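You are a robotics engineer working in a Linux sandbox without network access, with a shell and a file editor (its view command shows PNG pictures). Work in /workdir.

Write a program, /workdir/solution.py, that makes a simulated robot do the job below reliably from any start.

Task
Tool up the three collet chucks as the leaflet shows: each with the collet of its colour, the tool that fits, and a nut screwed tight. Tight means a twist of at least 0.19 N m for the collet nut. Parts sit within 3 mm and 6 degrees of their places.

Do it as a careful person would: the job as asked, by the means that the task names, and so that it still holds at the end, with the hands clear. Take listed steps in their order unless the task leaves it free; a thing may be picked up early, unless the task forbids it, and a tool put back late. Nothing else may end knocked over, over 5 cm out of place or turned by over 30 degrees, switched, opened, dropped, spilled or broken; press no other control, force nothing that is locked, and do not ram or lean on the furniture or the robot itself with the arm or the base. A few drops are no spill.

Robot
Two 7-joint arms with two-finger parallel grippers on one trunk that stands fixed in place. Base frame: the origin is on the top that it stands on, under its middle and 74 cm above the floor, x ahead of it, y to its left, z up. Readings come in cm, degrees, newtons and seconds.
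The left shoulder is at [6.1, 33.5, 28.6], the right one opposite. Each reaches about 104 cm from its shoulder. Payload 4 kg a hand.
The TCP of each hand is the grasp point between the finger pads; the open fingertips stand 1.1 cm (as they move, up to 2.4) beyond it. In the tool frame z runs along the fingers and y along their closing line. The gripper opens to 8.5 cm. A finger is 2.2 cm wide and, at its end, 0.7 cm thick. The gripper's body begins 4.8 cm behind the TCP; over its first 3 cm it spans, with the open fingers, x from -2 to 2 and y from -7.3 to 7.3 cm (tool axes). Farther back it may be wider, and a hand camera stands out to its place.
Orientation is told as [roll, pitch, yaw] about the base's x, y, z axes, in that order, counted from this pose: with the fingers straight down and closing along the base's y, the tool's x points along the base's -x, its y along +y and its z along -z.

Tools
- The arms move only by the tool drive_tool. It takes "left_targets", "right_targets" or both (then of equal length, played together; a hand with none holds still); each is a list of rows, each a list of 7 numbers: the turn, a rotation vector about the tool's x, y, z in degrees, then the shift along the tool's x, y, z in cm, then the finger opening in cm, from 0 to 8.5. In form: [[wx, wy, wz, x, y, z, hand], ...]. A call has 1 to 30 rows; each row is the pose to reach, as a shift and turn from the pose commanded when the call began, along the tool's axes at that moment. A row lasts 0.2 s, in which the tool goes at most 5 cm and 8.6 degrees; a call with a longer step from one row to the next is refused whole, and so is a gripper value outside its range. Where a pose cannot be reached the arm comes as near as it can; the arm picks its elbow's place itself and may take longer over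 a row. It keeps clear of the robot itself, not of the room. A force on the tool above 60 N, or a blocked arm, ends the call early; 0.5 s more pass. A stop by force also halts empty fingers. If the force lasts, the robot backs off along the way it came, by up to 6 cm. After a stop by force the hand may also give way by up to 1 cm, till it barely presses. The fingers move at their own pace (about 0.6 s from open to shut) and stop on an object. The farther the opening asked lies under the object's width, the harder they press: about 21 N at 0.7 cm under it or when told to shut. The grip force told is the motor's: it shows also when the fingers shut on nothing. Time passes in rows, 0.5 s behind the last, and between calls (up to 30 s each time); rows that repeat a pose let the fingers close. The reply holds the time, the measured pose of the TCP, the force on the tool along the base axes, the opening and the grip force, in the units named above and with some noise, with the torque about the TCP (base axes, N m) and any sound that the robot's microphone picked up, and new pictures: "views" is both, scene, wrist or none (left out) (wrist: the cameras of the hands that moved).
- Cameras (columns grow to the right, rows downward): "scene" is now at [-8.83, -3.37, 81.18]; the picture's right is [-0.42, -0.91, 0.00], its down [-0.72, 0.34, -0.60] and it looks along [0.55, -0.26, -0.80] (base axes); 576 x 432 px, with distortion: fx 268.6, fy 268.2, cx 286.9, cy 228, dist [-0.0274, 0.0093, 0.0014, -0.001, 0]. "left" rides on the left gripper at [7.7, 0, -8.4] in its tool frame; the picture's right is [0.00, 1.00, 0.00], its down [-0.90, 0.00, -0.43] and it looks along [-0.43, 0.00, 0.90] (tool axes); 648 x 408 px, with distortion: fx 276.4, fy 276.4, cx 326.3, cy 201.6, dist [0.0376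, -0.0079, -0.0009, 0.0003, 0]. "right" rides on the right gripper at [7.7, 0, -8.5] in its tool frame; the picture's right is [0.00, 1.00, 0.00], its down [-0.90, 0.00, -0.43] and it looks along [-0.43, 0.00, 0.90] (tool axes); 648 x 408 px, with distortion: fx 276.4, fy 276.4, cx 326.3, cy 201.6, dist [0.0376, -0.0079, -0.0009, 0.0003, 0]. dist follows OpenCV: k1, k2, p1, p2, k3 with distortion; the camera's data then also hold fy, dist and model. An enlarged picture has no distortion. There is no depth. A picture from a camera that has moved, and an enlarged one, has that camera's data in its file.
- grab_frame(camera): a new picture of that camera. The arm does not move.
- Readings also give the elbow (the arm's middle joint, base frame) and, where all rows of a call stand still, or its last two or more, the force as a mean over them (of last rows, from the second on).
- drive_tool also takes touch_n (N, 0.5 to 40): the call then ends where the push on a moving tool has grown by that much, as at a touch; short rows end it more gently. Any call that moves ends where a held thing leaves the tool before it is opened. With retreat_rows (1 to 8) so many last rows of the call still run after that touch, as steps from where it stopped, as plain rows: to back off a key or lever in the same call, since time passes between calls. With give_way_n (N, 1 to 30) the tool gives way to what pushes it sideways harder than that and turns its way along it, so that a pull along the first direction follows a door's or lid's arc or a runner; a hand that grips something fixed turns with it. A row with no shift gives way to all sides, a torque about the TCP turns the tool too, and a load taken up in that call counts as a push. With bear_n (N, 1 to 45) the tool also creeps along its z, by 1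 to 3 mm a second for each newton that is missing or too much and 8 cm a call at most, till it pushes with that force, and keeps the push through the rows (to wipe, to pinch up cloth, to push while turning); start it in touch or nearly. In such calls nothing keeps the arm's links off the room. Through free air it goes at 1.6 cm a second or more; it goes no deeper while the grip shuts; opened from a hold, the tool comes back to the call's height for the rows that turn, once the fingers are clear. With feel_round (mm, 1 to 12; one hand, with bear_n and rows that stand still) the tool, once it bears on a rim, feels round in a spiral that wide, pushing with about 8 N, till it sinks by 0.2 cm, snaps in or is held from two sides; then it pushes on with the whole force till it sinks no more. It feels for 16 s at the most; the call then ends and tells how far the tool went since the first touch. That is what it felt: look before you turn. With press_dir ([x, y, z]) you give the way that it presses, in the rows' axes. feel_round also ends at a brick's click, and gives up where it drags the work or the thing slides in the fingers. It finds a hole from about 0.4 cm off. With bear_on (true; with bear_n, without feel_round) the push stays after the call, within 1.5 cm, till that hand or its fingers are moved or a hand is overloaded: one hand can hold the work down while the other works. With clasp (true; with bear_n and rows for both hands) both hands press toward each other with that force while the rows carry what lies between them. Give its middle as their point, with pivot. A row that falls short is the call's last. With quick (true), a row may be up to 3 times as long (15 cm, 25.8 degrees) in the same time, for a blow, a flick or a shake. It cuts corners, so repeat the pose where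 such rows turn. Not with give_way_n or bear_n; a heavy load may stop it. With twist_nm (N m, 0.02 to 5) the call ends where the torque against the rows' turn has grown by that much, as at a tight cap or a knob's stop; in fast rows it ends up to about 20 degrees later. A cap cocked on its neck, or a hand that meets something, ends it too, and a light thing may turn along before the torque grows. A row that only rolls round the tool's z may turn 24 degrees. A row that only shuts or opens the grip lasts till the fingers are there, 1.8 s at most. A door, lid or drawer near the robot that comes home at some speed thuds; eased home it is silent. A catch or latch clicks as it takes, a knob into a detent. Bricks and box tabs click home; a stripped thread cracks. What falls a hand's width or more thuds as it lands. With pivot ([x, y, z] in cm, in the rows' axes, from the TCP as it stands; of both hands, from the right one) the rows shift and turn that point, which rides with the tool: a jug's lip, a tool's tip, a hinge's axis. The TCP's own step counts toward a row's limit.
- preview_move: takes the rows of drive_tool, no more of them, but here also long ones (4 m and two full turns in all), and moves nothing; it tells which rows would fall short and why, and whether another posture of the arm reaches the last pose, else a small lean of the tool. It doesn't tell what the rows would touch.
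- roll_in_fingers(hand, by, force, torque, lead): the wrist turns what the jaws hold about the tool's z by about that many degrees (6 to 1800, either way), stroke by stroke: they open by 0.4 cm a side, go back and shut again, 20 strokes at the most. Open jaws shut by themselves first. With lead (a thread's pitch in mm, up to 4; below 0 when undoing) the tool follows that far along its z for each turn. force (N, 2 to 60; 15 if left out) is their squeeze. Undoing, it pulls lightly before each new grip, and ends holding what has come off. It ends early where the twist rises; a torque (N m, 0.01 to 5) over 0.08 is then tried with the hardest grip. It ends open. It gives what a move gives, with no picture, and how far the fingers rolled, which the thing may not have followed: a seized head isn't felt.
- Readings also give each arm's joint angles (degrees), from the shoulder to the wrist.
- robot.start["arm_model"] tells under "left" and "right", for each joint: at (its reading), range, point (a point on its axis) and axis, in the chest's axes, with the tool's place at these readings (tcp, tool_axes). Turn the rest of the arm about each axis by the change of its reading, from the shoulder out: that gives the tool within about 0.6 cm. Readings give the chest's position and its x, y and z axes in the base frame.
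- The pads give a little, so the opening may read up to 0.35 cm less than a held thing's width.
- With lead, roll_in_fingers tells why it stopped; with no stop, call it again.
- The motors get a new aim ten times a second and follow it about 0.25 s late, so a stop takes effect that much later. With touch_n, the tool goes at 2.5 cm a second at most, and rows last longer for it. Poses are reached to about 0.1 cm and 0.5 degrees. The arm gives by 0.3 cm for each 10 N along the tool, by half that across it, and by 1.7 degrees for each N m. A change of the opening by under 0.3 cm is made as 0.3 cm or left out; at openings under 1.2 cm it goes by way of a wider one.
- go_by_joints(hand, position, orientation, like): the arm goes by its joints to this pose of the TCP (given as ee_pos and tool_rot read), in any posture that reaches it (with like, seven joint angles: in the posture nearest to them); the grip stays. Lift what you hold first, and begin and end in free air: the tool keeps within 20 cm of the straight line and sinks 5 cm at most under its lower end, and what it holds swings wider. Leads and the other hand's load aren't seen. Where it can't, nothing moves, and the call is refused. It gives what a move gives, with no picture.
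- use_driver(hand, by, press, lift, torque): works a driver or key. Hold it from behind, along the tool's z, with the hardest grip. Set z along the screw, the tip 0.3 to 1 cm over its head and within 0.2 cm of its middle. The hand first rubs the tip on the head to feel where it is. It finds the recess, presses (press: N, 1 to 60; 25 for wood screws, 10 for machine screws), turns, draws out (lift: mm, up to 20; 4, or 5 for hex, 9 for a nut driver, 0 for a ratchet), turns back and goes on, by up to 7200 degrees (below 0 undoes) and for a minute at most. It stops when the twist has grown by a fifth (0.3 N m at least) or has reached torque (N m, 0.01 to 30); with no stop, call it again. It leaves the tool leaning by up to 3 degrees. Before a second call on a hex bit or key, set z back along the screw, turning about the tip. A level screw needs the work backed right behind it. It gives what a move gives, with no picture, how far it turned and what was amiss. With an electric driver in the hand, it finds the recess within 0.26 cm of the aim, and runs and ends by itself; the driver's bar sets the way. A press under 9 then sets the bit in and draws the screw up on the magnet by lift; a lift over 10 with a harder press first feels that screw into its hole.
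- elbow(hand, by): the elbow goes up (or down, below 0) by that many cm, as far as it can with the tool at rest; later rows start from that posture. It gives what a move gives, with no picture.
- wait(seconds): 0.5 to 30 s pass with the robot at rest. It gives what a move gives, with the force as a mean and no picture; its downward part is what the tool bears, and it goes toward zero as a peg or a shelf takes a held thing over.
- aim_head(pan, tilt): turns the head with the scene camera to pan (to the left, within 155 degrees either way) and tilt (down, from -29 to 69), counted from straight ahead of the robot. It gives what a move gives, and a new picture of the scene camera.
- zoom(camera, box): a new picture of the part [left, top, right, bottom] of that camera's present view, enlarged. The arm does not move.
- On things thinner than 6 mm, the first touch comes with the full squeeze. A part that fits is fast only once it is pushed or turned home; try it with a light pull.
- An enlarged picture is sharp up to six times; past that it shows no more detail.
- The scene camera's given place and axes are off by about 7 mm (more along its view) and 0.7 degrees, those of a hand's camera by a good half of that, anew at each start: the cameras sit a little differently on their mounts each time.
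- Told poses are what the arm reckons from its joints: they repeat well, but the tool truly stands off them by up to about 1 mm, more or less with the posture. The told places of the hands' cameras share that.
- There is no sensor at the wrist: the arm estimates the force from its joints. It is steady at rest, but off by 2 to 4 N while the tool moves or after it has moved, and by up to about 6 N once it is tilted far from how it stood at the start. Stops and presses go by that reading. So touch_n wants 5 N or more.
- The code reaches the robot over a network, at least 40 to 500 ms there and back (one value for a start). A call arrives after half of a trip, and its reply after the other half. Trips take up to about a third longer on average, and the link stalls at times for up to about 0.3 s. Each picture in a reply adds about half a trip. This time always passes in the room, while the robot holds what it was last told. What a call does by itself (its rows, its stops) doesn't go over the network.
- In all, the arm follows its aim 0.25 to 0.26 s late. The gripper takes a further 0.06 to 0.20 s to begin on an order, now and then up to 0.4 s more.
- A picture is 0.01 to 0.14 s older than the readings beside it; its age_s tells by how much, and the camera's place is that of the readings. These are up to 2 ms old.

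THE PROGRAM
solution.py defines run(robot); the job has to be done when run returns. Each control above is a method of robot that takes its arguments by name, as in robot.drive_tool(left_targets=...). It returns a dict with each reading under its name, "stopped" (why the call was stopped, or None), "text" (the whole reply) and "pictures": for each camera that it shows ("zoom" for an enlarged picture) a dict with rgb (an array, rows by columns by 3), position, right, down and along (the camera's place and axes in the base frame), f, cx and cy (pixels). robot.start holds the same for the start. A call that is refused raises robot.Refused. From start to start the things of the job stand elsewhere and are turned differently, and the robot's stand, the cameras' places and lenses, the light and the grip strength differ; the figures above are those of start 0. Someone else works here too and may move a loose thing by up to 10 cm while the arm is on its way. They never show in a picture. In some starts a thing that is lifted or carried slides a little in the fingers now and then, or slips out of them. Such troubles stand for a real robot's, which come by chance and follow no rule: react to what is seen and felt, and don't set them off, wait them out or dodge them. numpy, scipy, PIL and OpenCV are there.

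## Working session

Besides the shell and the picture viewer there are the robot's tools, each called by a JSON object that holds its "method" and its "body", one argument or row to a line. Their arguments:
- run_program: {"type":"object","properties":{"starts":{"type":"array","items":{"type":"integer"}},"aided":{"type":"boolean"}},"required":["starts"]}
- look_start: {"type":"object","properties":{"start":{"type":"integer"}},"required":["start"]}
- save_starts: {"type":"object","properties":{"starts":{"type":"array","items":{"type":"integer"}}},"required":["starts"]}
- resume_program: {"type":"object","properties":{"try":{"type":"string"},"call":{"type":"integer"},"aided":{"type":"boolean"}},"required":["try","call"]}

Start 0 reads:
t: 0.0
left_ee_pos: [54.12, 4.7, 27.97]
left_tool_rot: [-0.1, 0.0, 0.0]
left_force: [0.0, 0.0, 0.0]
left_ft_torque: [0.0, 0.0, 0.0]
left_gripper_width: 8.53
left_grasp_force: 0.1
left_joint angles: [15.0, 39.5, -32.9, 60.3, 20.2, 85.2, 136.7]
left_elbow: [31.71, 26.71, 61.3]
right_ee_pos: [45.7, -42.88, 27.77]
right_tool_rot: [0.1, 0.0, 0.0]
right_force: [0.0, 0.0, 0.0]
right_ft_torque: [0.0, 0.0, 0.0]
right_gripper_width: 8.53
right_grasp_force: 0.0
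right_joint angles: [27.0, 21.2, 57.6, 95.2, -18.6, 74.0, -146.0]
right_elbow: [20.39, -26.6, 67.61]
chest position: [-0.0, 0.0, 28.57]
chest axes: [[1.0, -0.0002, 0.0], [0.0002, 1.0, 0.0], [0.0, 0.0, 1.0]]
head pan, tilt: [-25.1, 52.8]
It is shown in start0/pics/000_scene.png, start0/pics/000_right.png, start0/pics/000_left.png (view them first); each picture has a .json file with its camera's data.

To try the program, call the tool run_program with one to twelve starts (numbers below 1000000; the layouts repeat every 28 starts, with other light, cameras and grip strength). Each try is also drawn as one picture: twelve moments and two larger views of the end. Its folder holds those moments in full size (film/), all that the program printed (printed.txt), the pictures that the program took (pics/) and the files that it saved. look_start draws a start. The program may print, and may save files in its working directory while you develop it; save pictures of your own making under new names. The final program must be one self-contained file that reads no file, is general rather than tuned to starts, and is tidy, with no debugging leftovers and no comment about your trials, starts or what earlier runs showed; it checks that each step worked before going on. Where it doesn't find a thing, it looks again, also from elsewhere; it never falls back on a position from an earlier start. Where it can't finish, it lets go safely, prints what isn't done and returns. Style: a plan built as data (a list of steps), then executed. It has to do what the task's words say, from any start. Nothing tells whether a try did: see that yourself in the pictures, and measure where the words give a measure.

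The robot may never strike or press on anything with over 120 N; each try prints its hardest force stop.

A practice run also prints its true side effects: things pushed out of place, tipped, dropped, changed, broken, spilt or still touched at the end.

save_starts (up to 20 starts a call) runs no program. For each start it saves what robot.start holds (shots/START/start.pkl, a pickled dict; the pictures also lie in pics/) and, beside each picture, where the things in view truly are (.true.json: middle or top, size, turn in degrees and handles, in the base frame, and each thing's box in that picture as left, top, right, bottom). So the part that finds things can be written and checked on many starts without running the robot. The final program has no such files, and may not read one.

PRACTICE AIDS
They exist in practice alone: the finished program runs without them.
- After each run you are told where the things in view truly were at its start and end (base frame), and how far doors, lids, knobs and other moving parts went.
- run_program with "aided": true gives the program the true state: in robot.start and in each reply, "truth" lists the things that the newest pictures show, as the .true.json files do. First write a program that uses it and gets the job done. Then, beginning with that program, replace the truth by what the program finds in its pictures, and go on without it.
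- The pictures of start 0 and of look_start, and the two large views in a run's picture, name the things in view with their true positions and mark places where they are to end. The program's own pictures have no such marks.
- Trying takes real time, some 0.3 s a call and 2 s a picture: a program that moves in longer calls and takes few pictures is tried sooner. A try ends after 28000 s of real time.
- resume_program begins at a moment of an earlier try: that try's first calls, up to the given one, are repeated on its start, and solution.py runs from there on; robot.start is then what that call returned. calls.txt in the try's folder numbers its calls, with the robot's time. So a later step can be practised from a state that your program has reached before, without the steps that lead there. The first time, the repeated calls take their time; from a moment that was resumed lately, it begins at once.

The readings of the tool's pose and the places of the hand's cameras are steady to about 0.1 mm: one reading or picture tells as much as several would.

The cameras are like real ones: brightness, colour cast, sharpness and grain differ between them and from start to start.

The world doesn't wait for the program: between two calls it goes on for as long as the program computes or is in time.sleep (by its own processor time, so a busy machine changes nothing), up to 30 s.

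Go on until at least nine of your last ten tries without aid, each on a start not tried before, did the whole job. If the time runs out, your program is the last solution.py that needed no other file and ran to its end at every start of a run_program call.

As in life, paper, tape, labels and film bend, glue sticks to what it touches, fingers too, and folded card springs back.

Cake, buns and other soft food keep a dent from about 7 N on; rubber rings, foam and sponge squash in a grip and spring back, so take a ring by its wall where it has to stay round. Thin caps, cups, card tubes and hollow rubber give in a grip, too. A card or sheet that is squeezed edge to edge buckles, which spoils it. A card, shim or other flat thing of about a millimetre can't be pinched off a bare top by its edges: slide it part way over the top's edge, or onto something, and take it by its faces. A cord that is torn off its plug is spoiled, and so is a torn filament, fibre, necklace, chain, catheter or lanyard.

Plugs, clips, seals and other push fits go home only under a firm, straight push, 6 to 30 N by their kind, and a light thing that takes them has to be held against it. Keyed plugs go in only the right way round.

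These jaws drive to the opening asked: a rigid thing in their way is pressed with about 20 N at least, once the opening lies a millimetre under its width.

```bash
cd /workdir; ls -laR . | head -50; cat start0/pics/*.json; nproc; free -g; python3 -V
```

```text
.:
total 16
drwxr-xr-x  4 agent agent 4096 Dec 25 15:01 .
drwxr-xr-x 22 root  root  4096 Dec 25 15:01 ..
drwxr-xr-x  2 agent agent 4096 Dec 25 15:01 pics
drwxr-xr-x  3 agent agent 4096 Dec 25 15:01 start0

./pics:
total 8
drwxr-xr-x 2 agent agent 4096 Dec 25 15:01 .
drwxr-xr-x 4 agent agent 4096 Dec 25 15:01 ..

./start0:
total 12
drwxr-xr-x 3 agent agent 4096 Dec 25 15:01 .
drwxr-xr-x 4 agent agent 4096 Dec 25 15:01 ..
drwxr-xr-x 2 agent agent 4096 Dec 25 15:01 pics

./start0/pics:
total 1164
drwxr-xr-x 2 agent agent   4096 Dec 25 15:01 .
drwxr-xr-x 3 agent agent   4096 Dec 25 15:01 ..
-rw-r--r-- 1 agent agent    272 Jan  1  1970 000_left.json
-rw-r--r-- 1 agent agent 418957 Jan  1  1970 000_left.png
-rw-r--r-- 1 agent agent    271 Jan  1  1970 000_right.json
-rw-r--r-- 1 agent agent 335713 Jan  1  1970 000_right.png
-rw-r--r-- 1 agent agent    273 Jan  1  1970 000_scene.json
-rw-r--r-- 1 agent agent 411080 Jan  1  1970 000_scene.png
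{"position": [46.46, 4.75, 36.44], "right": [0.0006, 1.0, -0.0006], "down": [0.9025, -0.0002, 0.4307], "along": [0.4307, -0.0007, -0.9025], "f": 276.4, "cx": 326.3, "cy": 201.6, "fy": 276.4, "dist": [0.0376, -0.0079, -0.0009, 0.0003, 0], "model": "radial", "age_s": 0.047}{"position": [38.07, -42.94, 36.25], "right": [0.0006, 1.0, 0.0031], "down": [0.9026, -0.002, 0.4305], "along": [0.4305, 0.0026, -0.9026], "f": 276.4, "cx": 326.3, "cy": 201.6, "fy": 276.4, "dist": [0.0376, -0.0079, -0.0009, 0.0003, 0], "model": "radial", "age_s": 0.047}{"position": [-8.83, -3.37, 81.18], "right": [-0.4249, -0.9052, 0.0], "down": [-0.7208, 0.3383, -0.6049], "along": [0.5476, -0.257, -0.7963], "f": 268.6, "cx": 286.9, "cy": 228.0, "fy": 268.2, "dist": [-0.0274, 0.0093, 0.0014, -0.001, 0], "model": "radial", "age_s": 0.048}2
               total        used        free      shared  buff/cache   available
Mem:               3           0           3           0           0           3
Swap:              0           0           0
Python 3.13.15
```

View /workdir/start0/pics/000_scene.png

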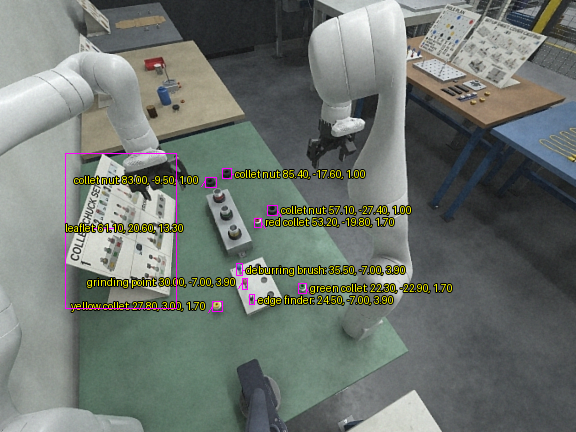

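View /workdir/start0/pics/000_right.png

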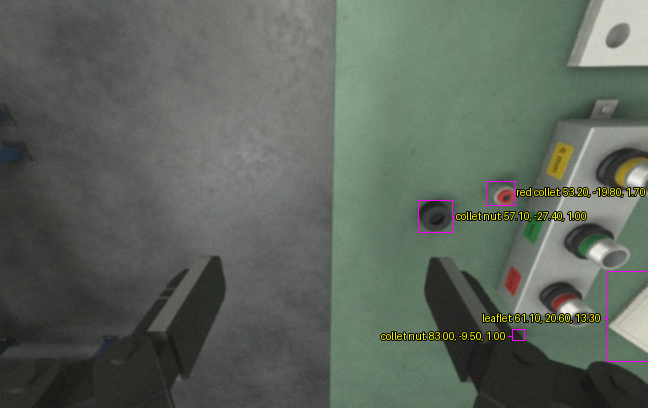

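View /workdir/start0/pics/000_left.png

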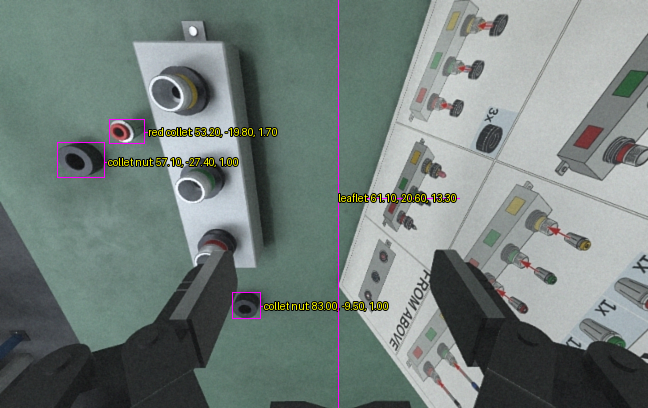

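{"method": "save_starts", "body": {
  "starts": [0,1,2,3,4,5,6,7,8,9,10,11,12,13,14,15,16,17,18,19]
}}

```text
shots/0: start.pkl, pics/000_scene.true.json, pics/000_right.true.json, pics/000_left.true.json
shots/1: start.pkl, pics/000_scene.true.json, pics/000_right.true.json, pics/000_left.true.json
shots/2: start.pkl, pics/000_scene.true.json, pics/000_right.true.json, pics/000_left.true.json
shots/3: start.pkl, pics/000_scene.true.json, pics/000_right.true.json, pics/000_left.true.json
shots/4: start.pkl, pics/000_scene.true.json, pics/000_right.true.json, pics/000_left.true.json
shots/5: start.pkl, pics/000_scene.true.json, pics/000_right.true.json, pics/000_left.true.json
shots/6: start.pkl, pics/000_scene.true.json, pics/000_right.true.json, pics/000_left.true.json
shots/7: start.pkl, pics/000_scene.true.json, pics/000_right.true.json, pics/000_left.true.json
shots/8: start.pkl, pics/000_scene.true.json, pics/000_right.true.json, pics/000_left.true.json
shots/9: start.pkl, pics/000_scene.true.json, pics/000_right.true.json, pics/000_left.true.json
shots/10: start.pkl, pics/000_scene.true.json, pics/000_right.true.json, pics/000_left.true.json
shots/11: start.pkl, pics/000_scene.true.json, pics/000_right.true.json, pics/000_left.true.json
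shots/12: start.pkl, pics/000_scene.true.json, pics/000_right.true.json, pics/000_left.true.json
shots/13: start.pkl, pics/000_scene.true.json, pics/000_right.true.json, pics/000_left.true.json
shots/14: start.pkl, pics/000_scene.true.json, pics/000_right.true.json, pics/000_left.true.json
shots/15: start.pkl, pics/000_scene.true.json, pics/000_right.true.json, pics/000_left.true.json
shots/16: start.pkl, pics/000_scene.true.json, pics/000_right.true.json, pics/000_left.true.json
shots/17: start.pkl, pics/000_scene.true.json, pics/000_right.true.json, pics/000_left.true.json
shots/18: start.pkl, pics/000_scene.true.json, pics/000_right.true.json, pics/000_left.true.json
shots/19: start.pkl, pics/000_scene.true.json, pics/000_right.true.json, pics/000_left.true.json
```

{"method": "look_start", "body": {
  "start": 1
}}

```text
t: 0.0
left_ee_pos: [53.92, 6.83, 29.85]
left_tool_rot: [0.0, 0.0, 0.0]
left_force: [0.0, 0.0, 0.0]
left_ft_torque: [0.0, 0.0, 0.0]
left_gripper_width: 8.53
left_grasp_force: 0.1
left_joint angles: [17.1, 35.7, -23.5, 60.9, 13.4, 85.9, 142.5]
left_elbow: [29.41, 26.4, 62.91]
right_ee_pos: [42.48, -46.11, 33.68]
right_tool_rot: [0.0, 0.0, 0.0]
right_force: [0.0, 0.0, 0.0]
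right_ft_torque: [0.0, 0.0, 0.0]
right_gripper_width: 8.53
right_grasp_force: 0.0
right_joint angles: [20.0, 13.1, 51.0, 90.4, -10.3, 81.3, -148.2]
right_elbow: [15.69, -30.3, 69.41]
chest position: [-0.01, -0.01, 28.6]
chest axes: [[1.0, 0.0, 0.0], [0.0, 1.0, 0.0], [0.0, 0.0, 1.0]]
head pan, tilt: [-13.1, 54.7]
pictures: runs/002_start1/pics/000_scene.png, runs/002_start1/pics/000_right.png, runs/002_start1/pics/000_left.png
```

{"method": "save_starts", "body": {
  "starts": [20,21,22,23,24,25,26,27]
}}

```text
shots/20: start.pkl, pics/000_scene.true.json, pics/000_right.true.json, pics/000_left.true.json
shots/21: start.pkl, pics/000_scene.true.json, pics/000_right.true.json, pics/000_left.true.json
shots/22: start.pkl, pics/000_scene.true.json, pics/000_right.true.json, pics/000_left.true.json
shots/23: start.pkl, pics/000_scene.true.json, pics/000_right.true.json, pics/000_left.true.json
shots/24: start.pkl, pics/000_scene.true.json, pics/000_right.true.json, pics/000_left.true.json
shots/25: start.pkl, pics/000_scene.true.json, pics/000_right.true.json, pics/000_left.true.json
shots/26: start.pkl, pics/000_scene.true.json, pics/000_right.true.json, pics/000_left.true.json
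shots/27: start.pkl, pics/000_scene.true.json, pics/000_right.true.json, pics/000_left.true.json
```

```bash
cd /workdir; cat shots/0/pics/000_scene.true.json; echo; ls shots/0/pics; python3 -c "
import pickle
d=pickle.load(open('shots/0/start.pkl','rb'))
for k,v in d.items():
    if k=='pictures':
        for c,p in v.items(): print(c,{a:(b if a!='rgb' else b.shape) for a,b in p.items()})
    else: print(k,repr(v))
"; pip list 2>/dev/null
```

```text
{"time_s": 0.0, "things": [{"name": "yellow collet", "centre": [27.8, 3.0, 1.7], "size": [2.5, 2.5, 3.4], "yaw": 118.0, "tilt": 0, "foot_top_z": [0.0, 3.4], "box": [212, 301, 222, 311]}, {"name": "grinding point", "centre": [30.0, -7.0, 3.9], "size": [1.5, 1.5, 7.0], "yaw": 0.0, "tilt": 0, "foot_top_z": [0.4, 7.4], "box": [242, 278, 247, 289]}, {"name": "green collet", "centre": [22.3, -22.9, 1.7], "size": [2.5, 2.5, 3.4], "yaw": -16.0, "tilt": 0, "foot_top_z": [0.0, 3.4], "box": [298, 283, 306, 293]}, {"name": "deburring brush", "centre": [35.5, -7.0, 3.9], "size": [1.5, 1.5, 7.0], "yaw": 0.0, "tilt": 0, "foot_top_z": [0.4, 7.4], "box": [236, 263, 242, 275]}, {"name": "red collet", "centre": [53.2, -19.8, 1.7], "size": [2.5, 2.5, 3.4], "yaw": -89.0, "tilt": 0, "foot_top_z": [0.0, 3.4], "box": [254, 218, 261, 227]}, {"name": "edge finder", "centre": [24.5, -7.0, 3.9], "size": [1.4, 1.4, 7.0], "yaw": 0.0, "tilt": 0, "foot_top_z": [0.4, 7.4], "box": [249, 294, 254, 304]}, {"name": "collet nut", "centre": [57.1, -27.4, 1.0], "size": [4.2, 4.2, 2.0], "yaw": -13.0, "tilt": 0, "foot_top_z": [0.0, 2.0], "box": [267, 205, 277, 215]}, {"name": "collet nut", "centre": [85.4, -17.6, 1.0], "size": [4.2, 4.2, 2.0], "yaw": 15.0, "tilt": 0, "foot_top_z": [0.0, 2.0], "box": [222, 168, 231, 178]}, {"name": "collet nut", "centre": [83.0, -9.5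, 1.0], "size": [4.2, 4.2, 2.0], "yaw": -51.0, "tilt": 0, "foot_top_z": [0.0, 2.0], "box": [205, 177, 216, 187]}, {"name": "leaflet", "centre": [61.1, 20.6, 13.3], "size": [42.0, 19.3, 26.5], "yaw": -13.0, "tilt": 0, "foot_top_z": [0.0, 26.5], "box": [65, 153, 176, 308]}]}
000_left.json
000_left.png
000_left.true.json
000_right.json
000_right.png
000_right.true.json
000_scene.json
000_scene.png
000_scene.true.json
stopped None
text 't: 0.0\nleft_ee_pos: [54.12, 4.7, 27.97]\nleft_tool_rot: [-0.1, 0.0, 0.0]\nleft_force: [0.0, 0.0, 0.0]\nleft_ft_torque: [0.0, 0.0, 0.0]\nleft_gripper_width: 8.53\nleft_grasp_force: 0.1\nleft_joint angles: [15.0, 39.5, -32.9, 60.3, 20.2, 85.2, 136.7]\nleft_elbow: [31.71, 26.71, 61.3]\nright_ee_pos: [45.7, -42.88, 27.77]\nright_tool_rot: [0.1, 0.0, 0.0]\nright_force: [0.0, 0.0, 0.0]\nright_ft_torque: [0.0, 0.0, 0.0]\nright_gripper_width: 8.53\nright_grasp_force: 0.0\nright_joint angles: [27.0, 21.2, 57.6, 95.2, -18.6, 74.0, -146.0]\nright_elbow: [20.39, -26.6, 67.61]\nchest position: [-0.0, 0.0, 28.57]\nchest axes: [[1.0, -0.0002, 0.0], [0.0002, 1.0, 0.0], [0.0, 0.0, 1.0]]\nhead pan, tilt: [-25.1, 52.8]'
t 0.0
left_ee_pos [54.12, 4.7, 27.97]
left_tool_rot [-0.1, 0.0, 0.0]
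left_force [0.0, 0.0, 0.0]
left_ft_torque [0.0, 0.0, 0.0]
left_gripper_width 8.53
left_grasp_force 0.1
left_joint angles [15.0, 39.5, -32.9, 60.3, 20.2, 85.2, 136.7]
left_elbow [31.71, 26.71, 61.3]
right_ee_pos [45.7, -42.88, 27.77]
right_tool_rot [0.1, 0.0, 0.0]
right_force [0.0, 0.0, 0.0]
right_ft_torque [0.0, 0.0, 0.0]
right_gripper_width 8.53
right_grasp_force 0.0
right_joint angles [27.0, 21.2, 57.6, 95.2, -18.6, 74.0, -146.0]
right_elbow [20.39, -26.6, 67.61]
chest position [-0.0, 0.0, 28.57]
chest axes [[1.0, -0.0002, 0.0], [0.0002, 1.0, 0.0], [0.0, 0.0, 1.0]]
head pan, tilt [-25.1, 52.8]
scene {'position': array([-8.83, -3.37, 81.18]), 'right': array([-0.4249, -0.9052,  0.    ]), 'down': array([-0.7208,  0.3383, -0.6049]), 'along': array([ 0.5476, -0.257 , -0.7963]), 'f': 268.6, 'cx': 286.9, 'cy': 228.0, 'fy': 268.2, 'dist': array([-0.0274,  0.0093,  0.0014, -0.001 ,  0.    ]), 'model': 'radial', 'age_s': 0.048, 'rgb': (432, 576, 3)}
right {'position': array([ 38.07, -42.94,  36.25]), 'right': array([6.0e-04, 1.0e+00, 3.1e-03]), 'down': array([ 0.9026, -0.002 ,  0.4305]), 'along': array([ 0.4305,  0.0026, -0.9026]), 'f': 276.4, 'cx': 326.3, 'cy': 201.6, 'fy': 276.4, 'dist': array([ 0.0376, -0.0079, -0.0009,  0.0003,  0.    ]), 'model': 'radial', 'age_s': 0.047, 'rgb': (408, 648, 3)}
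left {'position': array([46.46,  4.75, 36.44]), 'right': array([ 6.e-04,  1.e+00, -6.e-04]), 'down': array([ 9.025e-01, -2.000e-04,  4.307e-01]), 'along': array([ 4.307e-01, -7.000e-04, -9.025e-01]), 'f': 276.4, 'cx': 326.3, 'cy': 201.6, 'fy': 276.4, 'dist': array([ 0.0376, -0.0079, -0.0009,  0.0003,  0.    ]), 'model': 'radial', 'age_s': 0.047, 'rgb': (408, 648, 3)}
arm_model {'left': {'at': [15.04, 39.47, -32.91, 60.35, 20.22, 85.24, 136.69], 'range': [[-175.0, 175.0], [-126.0, 126.0], [-175.0, 175.0], [2.0, 145.0], [-175.0, 175.0], [-117.0, 117.0], [-175.0, 175.0]], 'point': [[6.0, 33.0, -12.83], [6.14, 33.52, 0.0], [19.22, 30.66, 16.24], [31.74, 26.75, 32.7], [46.46, 12.05, 31.22], [54.12, 4.79, 30.35], [54.12, 4.75, 13.6]], 'axis': [[0.0, 0.0, -1.0], [0.2595, 0.9657, 0.0], [0.6139, -0.165, 0.7719], [0.6229, 0.702, -0.3453], [0.7251, -0.6837, -0.0819], [0.686, 0.7276, -0.0009], [0.0002, -0.0015, -1.0]], 'slides': [False, False, False, False, False, False, False], 'tcp': [54.12, 4.73, -0.6], 'tool_axes': [[-1.0, 0.0001, -0.0002], [0.0001, 1.0, -0.0015], [0.0002, -0.0015, -1.0]]}, 'right': {'at': [26.99, 21.17, 57.57, 95.17, -18.6, 73.99, -145.96], 'range': [[-175.0, 175.0], [-126.0, 126.0], [-175.0, 175.0], [2.0, 145.0], [-175.0, 175.0], [-117.0, 117.0], [-175.0, 175.0]], 'point': [[6.0, -33.0, -12.83], [6.24, -33.48, 0.0], [13.3, -30.6, 19.62], [20.36, -26.62, 39.05], [37.26, -37.29, 33.08], [45.7, -42.97, 30.15], [45.71, -42.92, 13.4]], 'axis': [[0.0, 0.0, 1.0], [-0.4539, 0.8911, 0.0], [-0.3218, -0.1639, -0.9325], [0.4579, 0.8351, -0.3048], [-0.7964, 0.5377, 0.2769], [0.56, 0.8285, 0.0018], [0.0, -0.0021, 1.0]], 'slides': [False, False, False, False, False, False, False], 'tcp': [45.71, -42.89, -0.8], 'tool_axes': [[-1.0, 0.0003, 0.0], [0.0003, 1.0, 0.0021], [0.0, 0.0021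, -1.0]]}}
```

View /workdir/runs/002_start1/pics/000_scene.png

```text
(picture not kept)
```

```bash
cd /workdir; python3 -c "
import json,pickle
for s in range(28):
    d=pickle.load(open(f'shots/{s}/start.pkl','rb'))
    th={}
    for c in ['scene','left','right']:
        for t in json.load(open(f'shots/{s}/pics/000_{c}.true.json'))['things']:
            th[(t['name'],tuple(t['centre']))]=t
    print('==',s,d['left_ee_pos'],d['left_tool_rot'],d['right_ee_pos'],d['right_tool_rot'],d['head pan, tilt'],d['pictures']['scene']['position'],d['chest position'])
    print('   ', '; '.join(f\"{t['name']} {t['centre']} y{t['yaw']:.0f} t{t['tilt']}\" for k,t in sorted(th.items())))
print(set((t['name'],tuple(t['size'])) for s in range(28) for t in json.load(open(f'shots/{s}/pics/000_scene.true.json'))['things']))
"
python3 -c "
import cv2,numpy as np
for k in range(3):
    ims=[cv2.imread(f'/workdir/shots/{s}/pics/000_scene.png') for s in range(k*9,min(28,k*9+9))]
    for i,im in enumerate(ims): cv2.putText(im,str(k*9+i),(5,25),0,1,(0,0,255),2)
    cv2.imwrite(f'/workdir/pics/m{k}.png',np.vstack([np.hstack(ims[i*3:i*3+3]) for i in range(3)]))
"
```

```text
== 0 [54.12, 4.7, 27.97] [-0.1, 0.0, 0.0] [45.7, -42.88, 27.77] [0.1, 0.0, 0.0] [-25.1, 52.8] [-8.83 -3.37 81.18] [-0.0, 0.0, 28.57]
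    collet nut [57.1, -27.4, 1.0] y-13 t0; collet nut [83.0, -9.5, 1.0] y-51 t0; collet nut [85.4, -17.6, 1.0] y15 t0; deburring brush [35.5, -7.0, 3.9] y0 t0; edge finder [24.5, -7.0, 3.9] y0 t0; green collet [22.3, -22.9, 1.7] y-16 t0; grinding point [30.0, -7.0, 3.9] y0 t0; leaflet [61.1, 20.6, 13.3] y-13 t0; red collet [53.2, -19.8, 1.7] y-89 t0; yellow collet [27.8, 3.0, 1.7] y118 t0
== 1 [53.92, 6.83, 29.85] [0.0, 0.0, 0.0] [42.48, -46.11, 33.68] [0.0, 0.0, 0.0] [-13.1, 54.7] [-8.49 -1.75 80.92] [-0.01, -0.01, 28.6]
    collet nut [60.0, -25.3, 1.0] y29 t0; collet nut [71.2, -26.9, 1.0] y-28 t0; collet nut [80.6, -11.2, 1.0] y-82 t0; deburring brush [35.5, -7.0, 3.9] y0 t0; edge finder [24.5, -7.0, 3.9] y0 t0; green collet [29.9, -13.0, 2.1] y-22 t0; grinding point [30.0, -7.0, 3.9] y0 t0; leaflet [57.5, 11.2, 13.3] y10 t0; red collet [31.3, -24.5, 1.7] y83 t0; yellow collet [60.1, -17.9, 1.7] y-174 t0
== 2 [53.75, 8.16, 31.8] [0.0, 0.0, 0.0] [45.4, -29.87, 31.36] [0.0, 0.0, -0.1] [2.2, 53.8] [-8.2   0.31 81.03] [-0.0, -0.02, 28.59]
    collet nut [58.1, -2.6, 1.0] y-162 t0; collet nut [71.3, 1.7, 1.0] y43 t0; collet nut [91.5, -11.1, 1.0] y79 t0; deburring brush [25.5, -7.0, 3.9] y0 t0; edge finder [14.5, -7.0, 3.9] y0 t0; green collet [39.6, -28.1, 1.7] y131 t0; grinding point [20.0, -7.0, 3.9] y0 t0; leaflet [42.2, 13.1, 13.3] y3 t0; red collet [31.4, -1.8, 1.7] y179 t0; yellow collet [47.7, -23.9, 1.7] y99 t0
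== 3 [53.94, 6.4, 32.25] [0.0, 0.0, 0.0] [44.41, -31.25, 29.52] [-0.1, 0.2, 0.1] [7.6, 50.0] [-7.84  1.1  81.57] [0.02, 0.01, 28.58]
    collet nut [56.9, -0.7, 1.0] y28 t0; collet nut [76.2, -28.2, 1.0] y68 t0; collet nut [91.1, -10.3, 1.0] y-67 t0; deburring brush [35.5, -7.0, 3.9] y0 t0; edge finder [24.5, -7.0, 3.9] y0 t0; green collet [21.2, -21.0, 1.7] y-11 t0; grinding point [30.0, -7.0, 3.9] y0 t0; leaflet [63.9, 23.4, 13.3] y11 t0; red collet [36.1, 0.2, 1.7] y-84 t0; yellow collet [45.8, -3.1, 1.7] y133 t0
== 4 [42.44, 17.65, 27.93] [0.0, 0.0, 0.0] [48.14, -25.19, 29.22] [0.0, 0.0, 0.0] [15.9, 47.8] [-7.88  2.33 81.89] [0.01, -0.01, 28.58]
    collet nut [63.5, 1.6, 1.0] y-177 t0; collet nut [83.5, 2.9, 1.0] y-38 t0; collet nut [85.5, -8.9, 1.0] y-24 t0; deburring brush [35.5, -7.0, 3.9] y0 t0; edge finder [24.5, -7.0, 3.9] y0 t0; green collet [56.5, -0.3, 1.7] y22 t0; grinding point [30.0, -7.0, 3.9] y0 t0; leaflet [44.4, 21.7, 13.3] y10 t0; red collet [22.6, 3.5, 1.7] y-71 t0; yellow collet [39.7, 3.1, 1.7] y147 t0
== 5 [45.05, 9.23, 28.04] [0.0, 0.0, 0.0] [44.97, -30.52, 29.25] [0.0, -0.1, 0.0] [-14.1, 61.0] [-9.27 -1.69 80.1 ] [-0.01, 0.01, 28.57]
    collet nut [59.1, -22.1, 1.0] y-157 t0; collet nut [80.6, -2.5, 1.0] y69 t0; collet nut [90.2, 5.6, 1.0] y-165 t0; deburring brush [35.5, -7.0, 3.9] y0 t0; edge finder [24.5, -7.0, 3.9] y0 t0; green collet [51.7, -19.5, 1.7] y-16 t0; grinding point [30.0, -7.0, 3.9] y0 t0; leaflet [55.5, 26.0, 13.3] y-12 t0; red collet [52.1, -2.2, 1.7] y160 t0; yellow collet [32.8, 7.8, 1.7] y32 t0
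== 6 [44.19, 12.66, 30.49] [-0.1, 0.0, 0.0] [39.98, -22.71, 37.46] [0.0, -0.1, 0.0] [-14.8, 54.2] [-8.48 -1.98 80.99] [0.01, -0.0, 28.57]
    collet nut [58.1, 1.9, 1.0] y-23 t0; collet nut [68.4, -25.9, 1.0] y-50 t0; collet nut [85.6, -10.0, 1.0] y116 t0; deburring brush [35.5, -7.0, 3.9] y0 t0; edge finder [24.5, -7.0, 3.9] y0 t0; green collet [49.1, 1.4, 1.7] y-56 t0; grinding point [30.0, -7.0, 3.9] y0 t0; leaflet [50.5, 22.7, 13.3] y14 t0; red collet [45.2, -32.3, 1.7] y6 t0; yellow collet [47.0, -24.5, 1.7] y52 t0
== 7 [45.68, 5.41, 37.47] [0.0, 0.0, 0.0] [45.4, -29.96, 31.49] [0.0, 0.0, 0.0] [-25.3, 64.2] [-10.1   -2.79  79.73] [-0.01, 0.0, 28.58]
    collet nut [70.0, 0.2, 1.0] y-89 t0; collet nut [71.2, -12.1, 1.0] y-99 t0; collet nut [81.4, -24.7, 1.0] y-72 t0; deburring brush [25.5, -7.0, 3.9] y0 t0; edge finder [14.5, -7.0, 3.9] y0 t0; green collet [33.4, -0.1, 1.7] y89 t0; grinding point [20.0, -7.0, 3.9] y0 t0; leaflet [44.9, 17.4, 13.3] y8 t0; red collet [6.4, -12.0, 1.7] y135 t0; yellow collet [58.6, -3.5, 1.7] y-107 t0
== 8 [45.14, 8.73, 30.65] [0.0, 0.0, 0.0] [47.45, -45.32, 35.9] [-0.1, 0.0, 0.1] [-10.9, 54.2] [-8.37 -1.47 80.99] [-0.01, -0.0, 28.58]
    collet nut [65.4, -27.7, 1.0] y139 t0; collet nut [76.1, -33.8, 1.0] y40 t0; collet nut [81.6, -5.8, 1.0] y142 t0; deburring brush [35.5, -7.0, 3.9] y0 t0; edge finder [24.5, -7.0, 3.9] y0 t0; green collet [53.9, -21.8, 1.7] y-137 t0; grinding point [30.0, -7.0, 3.9] y0 t0; leaflet [70.8, 22.4, 13.3] y-2 t0; red collet [44.2, -22.1, 1.7] y172 t0; yellow collet [58.7, 3.5, 1.7] y-27 t0
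== 9 [36.76, 8.08, 38.65] [-0.1, -0.1, -0.1] [45.17, -30.1, 30.84] [0.2, 0.2, -0.1] [-11.6, 53.2] [-8.28 -1.59 81.12] [-0.02, -0.0, 28.58]
    collet nut [69.6, -24.4, 1.0] y148 t0; collet nut [88.2, -10.5, 1.0] y70 t0; collet nut [97.0, -5.1, 1.0] y-33 t0; deburring brush [35.5, -7.0, 3.9] y0 t0; edge finder [24.5, -7.0, 3.9] y0 t0; green collet [25.5, -22.6, 1.7] y3 t0; grinding point [30.0, -7.0, 3.9] y0 t0; leaflet [62.0, 14.3, 13.3] y12 t0; red collet [65.1, -2.9, 1.7] y110 t0; yellow collet [44.2, -3.5, 1.7] y-137 t0
== 10 [44.84, 10.15, 30.71] [0.0, 0.0, 0.0] [37.48, -26.59, 35.56] [0.0, -0.1, 0.0] [-24.4, 57.4] [-9.26 -3.06 80.56] [-0.01, -0.0, 28.57]
    collet nut [73.2, -27.7, 1.0] y17 t0; collet nut [80.7, -34.7, 1.0] y156 t0; collet nut [91.2, -11.5, 1.0] y-158 t0; deburring brush [35.5, -7.0, 3.9] y0 t0; edge finder [24.5, -7.0, 3.9] y0 t0; green collet [13.5, 1.1, 1.7] y-109 t0; grinding point [30.0, -7.0, 3.9] y0 t0; leaflet [69.1, 16.6, 13.3] y3 t0; red collet [37.6, -19.8, 1.7] y108 t0; yellow collet [50.4, 1.2, 1.7] y-52 t0
== 11 [44.64, 31.06, 29.34] [0.0, -0.1, 0.0] [45.24, -8.15, 30.39] [0.1, 0.0, -0.1] [-16.1, 64.0] [-9.71 -1.81 79.75] [-0.0, -0.0, 28.59]
    collet nut [10.0, -13.7, 1.0] y158 t0; collet nut [31.9, -14.9, 1.0] y-5 t0; deburring brush [23.0, 14.5, 3.9] y-90 t0; edge finder [23.0, 25.5, 3.9] y-90 t0; green collet [4.7, 14.0, 1.7] y-27 t0; grinding point [23.0, 20.0, 3.9] y-90 t0; leaflet [52.3, -3.1, 13.3] y-102 t0; red collet [20.6, 33.9, 1.7] y-63 t0; yellow collet [32.6, 7.3, 1.7] y-151 t0
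== 12 [36.94, 7.41, 36.75] [-0.1, 0.0, 0.0] [45.12, -30.28, 32.65] [0.0, 0.1, -0.1] [-4.8, 53.8] [-8.2  -0.66 81.04] [0.01, 0.01, 28.57]
    collet nut [51.1, -19.4, 1.0] y174 t0; collet nut [62.3, -19.6, 1.0] y58 t0; collet nut [99.4, -5.5, 1.0] y0 t0; deburring brush [35.5, -7.0, 3.9] y0 t0; edge finder [24.5, -7.0, 3.9] y0 t0; green collet [43.7, -28.8, 1.7] y-22 t0; grinding point [30.0, -7.0, 3.9] y0 t0; leaflet [59.2, 19.4, 13.3] y-2 t0; red collet [31.0, 2.7, 1.7] y146 t0; yellow collet [24.4, 6.1, 1.7] y6 t0
== 13 [37.77, 50.05, 36.52] [0.0, 0.0, -0.1] [37.47, 2.91, 37.29] [0.1, 0.0, 0.0] [17.2, 66.8] [-10.11   1.82  79.45] [0.01, 0.01, 28.58]
    collet nut [4.6, -15.3, 1.0] y165 t0; collet nut [21.4, -1.4, 1.0] y95 t0; collet nut [30.9, 14.5, 1.0] y139 t0; deburring brush [47.7, 36.4, 3.9] y-135 t0; edge finder [55.5, 44.2, 3.9] y-135 t0; green collet [65.6, 49.3, 1.7] y95 t0; grinding point [51.6, 40.3, 3.9] y-135 t0; leaflet [51.6, 9.3, 13.3] y-149 t0; red collet [52.0, 55.8, 1.7] y82 t0; yellow collet [35.0, 54.2, 1.7] y178 t0
== 14 [53.76, 7.69, 29.09] [0.0, 0.0, 0.0] [46.2, -42.11, 35.07] [-0.2, -0.1, 0.0] [5.6, 47.2] [-7.55  0.84 81.97] [0.01, 0.01, 28.58]
    collet nut [68.4, -23.6, 1.0] y-45 t0; collet nut [81.8, 0.2, 1.0] y42 t0; collet nut [88.0, -11.2, 1.0] y105 t0; deburring brush [35.5, -7.0, 3.9] y0 t0; edge finder [24.5, -7.0, 3.9] y0 t0; green collet [34.0, -23.7, 1.7] y101 t0; grinding point [30.0, -7.0, 3.9] y0 t0; leaflet [61.0, 23.1, 13.3] y-20 t0; red collet [52.5, -1.7, 1.7] y142 t0; yellow collet [25.2, -25.8, 1.7] y-164 t0
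== 15 [45.04, 43.08, 36.69] [0.0, -0.1, -0.2] [45.61, -5.77, 36.65] [0.0, 0.0, 0.0] [3.6, 62.2] [-9.23  0.44 79.96] [-0.0, -0.01, 28.57]
    collet nut [10.8, -8.3, 1.0] y109 t0; collet nut [16.2, -41.4, 1.0] y8 t0; collet nut [22.7, -14.7, 1.0] y-156 t0; deburring brush [23.0, 29.5, 3.9] y-90 t0; edge finder [23.0, 40.5, 3.9] y-90 t0; green collet [31.6, 44.5, 1.7] y8 t0; grinding point [23.0, 35.0, 3.9] y-90 t0; leaflet [54.4, 10.9, 13.3] y-102 t0; red collet [31.9, 36.3, 1.7] y-153 t0; yellow collet [30.8, 13.1, 1.7] y30 t0
== 16 [53.78, 8.14, 32.71] [0.0, 0.0, 0.1] [46.24, -34.94, 30.71] [0.0, -0.1, 0.0] [-9.4, 52.6] [-8.16 -1.29 81.21] [0.01, 0.01, 28.58]
    collet nut [44.9, -22.2, 1.0] y113 t0; collet nut [70.6, -14.4, 1.0] y-51 t0; collet nut [85.2, -10.8, 1.0] y138 t0; deburring brush [25.5, -7.0, 3.9] y0 t0; edge finder [14.5, -7.0, 3.9] y0 t0; green collet [15.7, -21.2, 1.7] y-21 t0; grinding point [20.0, -7.0, 3.9] y0 t0; leaflet [44.9, 24.7, 13.3] y13 t0; red collet [25.4, -24.4, 1.7] y-11 t0; yellow collet [26.9, 4.5, 1.7] y-147 t0
== 17 [43.97, 13.57, 34.13] [0.0, 0.0, 0.1] [46.03, -28.93, 36.61] [0.0, -0.1, -0.1] [-20.6, 61.9] [-9.62 -2.4  79.99] [0.01, 0.0, 28.59]
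    collet nut [62.5, 5.4, 1.0] y12 t0; collet nut [74.8, -19.7, 1.0] y-38 t0; collet nut [91.1, -7.6, 1.0] y18 t0; deburring brush [35.5, -7.0, 3.9] y0 t0; edge finder [24.5, -7.0, 3.9] y0 t0; green collet [26.6, 5.1, 1.7] y-135 t0; grinding point [30.0, -7.0, 3.9] y0 t0; leaflet [61.5, 24.4, 13.3] y12 t0; red collet [46.8, -0.3, 1.7] y100 t0; yellow collet [19.2, -20.0, 1.7] y9 t0
== 18 [44.22, 12.6, 34.23] [0.0, 0.0, 0.0] [45.45, -29.81, 32.52] [0.1, 0.0, 0.0] [-6.1, 54.1] [-8.26 -0.83 81.  ] [0.01, 0.0, 28.59]
    collet nut [71.7, -26.2, 1.0] y-159 t0; collet nut [77.7, 1.8, 1.0] y-162 t0; collet nut [88.7, -4.0, 1.0] y-167 t0; deburring brush [35.5, -7.0, 3.9] y0 t0; edge finder [24.5, -7.0, 3.9] y0 t0; green collet [30.5, 6.3, 1.7] y22 t0; grinding point [30.0, -7.0, 3.9] y0 t0; leaflet [56.6, 25.9, 13.3] y5 t0; red collet [21.5, -26.3, 1.7] y-161 t0; yellow collet [55.0, 1.8, 1.7] y-162 t0
== 19 [35.92, 11.23, 35.34] [0.0, 0.0, 0.0] [47.65, -26.13, 27.93] [0.0, -0.1, 0.0] [-0.2, 53.1] [-8.110e+00 -2.000e-02  8.112e+01] [0.01, -0.01, 28.57]
    collet nut [52.0, 6.4, 1.0] y-35 t0; collet nut [74.3, -19.2, 1.0] y-148 t0; collet nut [90.4, -16.7, 1.0] y102 t0; deburring brush [25.5, -7.0, 3.9] y0 t0; edge finder [14.5, -7.0, 3.9] y0 t0; green collet [42.3, 5.4, 1.7] y-160 t0; grinding point [20.0, -7.0, 3.9] y0 t0; leaflet [45.9, 25.1, 13.3] y-8 t0; red collet [32.1, -25.3, 1.7] y-67 t0; yellow collet [55.0, -0.1, 1.7] y-97 t0
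== 20 [45.52, 29.62, 31.88] [0.1, -0.1, 0.1] [45.4, -7.02, 37.41] [-0.1, 0.0, 0.2] [6.2, 62.1] [-9.24  0.73 79.97] [0.0, 0.0, 28.56]
    collet nut [2.1, 10.4, 1.0] y127 t0; collet nut [8.5, 19.7, 1.0] y18 t0; collet nut [29.9, 23.8, 1.0] y-9 t0; deburring brush [64.5, 7.0, 3.9] y-180 t0; edge finder [75.5, 7.0, 3.9] y180 t0; green collet [72.3, 25.2, 1.7] y73 t0; grinding point [70.0, 7.0, 3.9] y180 t0; leaflet [55.2, -23.4, 13.3] y-173 t0; red collet [37.8, -5.9, 1.7] y0 t0; yellow collet [58.9, -2.6, 1.7] y-103 t0
== 21 [36.46, 9.29, 37.2] [0.0, 0.0, 0.0] [46.4, -28.3, 35.71] [0.0, -0.1, -0.1] [-24.1, 53.8] [-8.87 -3.2  81.03] [0.01, -0.01, 28.58]
    collet nut [69.4, -20.3, 1.0] y119 t0; collet nut [78.2, -22.4, 1.0] y-31 t0; collet nut [79.2, -0.3, 1.0] y-60 t0; deburring brush [35.5, -7.0, 3.9] y0 t0; edge finder [24.5, -7.0, 3.9] y0 t0; green collet [52.7, 1.7, 1.7] y82 t0; grinding point [30.0, -7.0, 3.9] y0 t0; leaflet [66.6, 22.8, 13.3] y18 t0; red collet [19.5, -24.9, 1.7] y115 t0; yellow collet [38.0, 3.3, 1.7] y49 t0
== 22 [45.64, 5.43, 37.5] [-0.1, 0.0, -0.1] [40.67, -36.08, 33.91] [0.0, -0.1, -0.1] [-13.9, 55.7] [-8.63 -1.82 80.78] [0.01, -0.01, 28.59]
    collet nut [60.7, 2.8, 1.0] y7 t0; collet nut [66.8, -19.4, 1.0] y60 t0; collet nut [82.9, -19.6, 1.0] y157 t0; deburring brush [35.5, -7.0, 3.9] y0 t0; edge finder [24.5, -7.0, 3.9] y0 t0; green collet [23.1, 4.1, 1.7] y2 t0; grinding point [30.0, -7.0, 3.9] y0 t0; leaflet [54.2, 26.3, 13.3] y9 t0; red collet [56.4, -20.1, 1.7] y177 t0; yellow collet [41.2, -30.8, 1.7] y-31 t0
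== 23 [34.21, 15.79, 37.05] [0.0, -0.1, 0.0] [40.78, -21.34, 37.2] [0.0, -0.2, 0.0] [0.4, 70.1] [-1.031e+01  4.000e-02  7.910e+01] [-0.01, 0.0, 28.58]
    collet nut [15.1, -20.2, 1.0] y-159 t0; collet nut [26.5, -28.9, 1.0] y80 t0; collet nut [31.0, -13.5, 1.0] y-171 t0; deburring brush [23.0, 24.5, 3.9] y-90 t0; edge finder [23.0, 35.5, 3.9] y-90 t0; green collet [31.8, 12.2, 1.7] y-114 t0; grinding point [23.0, 30.0, 3.9] y-90 t0; leaflet [49.2, -0.6, 13.3] y-92 t0; red collet [28.5, 7.1, 1.7] y155 t0; yellow collet [4.6, 8.5, 1.7] y168 t0
== 24 [54.15, 4.85, 29.4] [-0.1, -0.1, 0.1] [38.15, -25.7, 37.26] [0.0, -0.1, 0.0] [-20.8, 58.7] [-9.23 -2.57 80.39] [-0.01, -0.0, 28.57]
    collet nut [52.6, -22.0, 1.0] y117 t0; collet nut [66.9, -28.0, 1.0] y31 t0; collet nut [89.6, -1.5, 1.0] y68 t0; deburring brush [35.5, -7.0, 3.9] y0 t0; edge finder [24.5, -7.0, 3.9] y0 t0; green collet [27.9, 0.4, 1.7] y126 t0; grinding point [30.0, -7.0, 3.9] y0 t0; leaflet [61.3, 26.6, 13.3] y-6 t0; red collet [43.8, -25.9, 1.7] y-11 t0; yellow collet [39.1, 4.3, 1.7] y-108 t0
== 25 [41.84, 46.63, 36.64] [0.1, 0.2, -0.3] [37.62, -2.19, 31.97] [0.1, -0.1, -0.1] [32.9, 66.4] [-10.77   3.37  79.49] [0.01, 0.0, 28.58]
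    collet nut [0.3, 21.7, 1.0] y79 t0; collet nut [10.6, 9.9, 1.0] y8 t0; collet nut [13.2, 16.8, 1.0] y76 t0; deburring brush [64.5, 7.0, 3.9] y-180 t0; edge finder [75.5, 7.0, 3.9] y180 t0; green collet [61.9, 22.7, 1.7] y98 t0; grinding point [70.0, 7.0, 3.9] y180 t0; leaflet [48.3, -19.5, 13.3] y-161 t0; red collet [80.9, 22.2, 1.7] y88 t0; yellow collet [56.2, 25.2, 1.7] y-12 t0
== 26 [44.03, 13.24, 31.19] [0.0, 0.0, 0.0] [45.24, -30.12, 33.77] [0.0, 0.0, 0.0] [13.6, 53.0] [-8.31  1.86 81.15] [-0.0, 0.0, 28.57]
    collet nut [63.7, 0.2, 1.0] y21 t0; collet nut [66.0, -21.0, 1.0] y98 t0; collet nut [84.6, -14.0, 1.0] y-128 t0; deburring brush [35.5, -7.0, 3.9] y0 t0; edge finder [24.5, -7.0, 3.9] y0 t0; green collet [32.7, 8.0, 1.7] y174 t0; grinding point [30.0, -7.0, 3.9] y0 t0; leaflet [66.8, 20.3, 13.3] y-5 t0; red collet [50.1, -24.2, 1.7] y-17 t0; yellow collet [52.3, -1.0, 1.7] y-83 t0
== 27 [53.72, 8.15, 29.93] [0.0, 0.0, 0.0] [33.1, -31.79, 37.98] [-0.1, 0.0, 0.0] [-16.8, 53.5] [-8.49 -2.27 81.08] [-0.01, 0.0, 28.58]
    collet nut [65.1, -25.2, 1.0] y-159 t0; collet nut [68.8, 1.1, 1.0] y57 t0; collet nut [74.4, -27.2, 1.0] y156 t0; deburring brush [35.5, -7.0, 3.9] y0 t0; edge finder [24.5, -7.0, 3.9] y0 t0; green collet [29.7, -25.2, 1.7] y-172 t0; grinding point [30.0, -7.0, 3.9] y0 t0; leaflet [54.9, 19.1, 13.3] y9 t0; red collet [53.8, -19.5, 1.7] y109 t0; yellow collet [41.4, -1.5, 1.7] y70 t0
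{('yellow collet', (2.5, 2.5, 3.4)), ('grinding point', (1.5, 1.5, 7.0)), ('collet nut', (4.2, 4.2, 2.0)), ('edge finder', (1.4, 1.4, 7.0)), ('leaflet', (42.0, 19.3, 26.5)), ('deburring brush', (1.5, 1.5, 7.0)), ('red collet', (2.5, 2.5, 3.4)), ('green collet', (2.5, 2.5, 3.4))}
```

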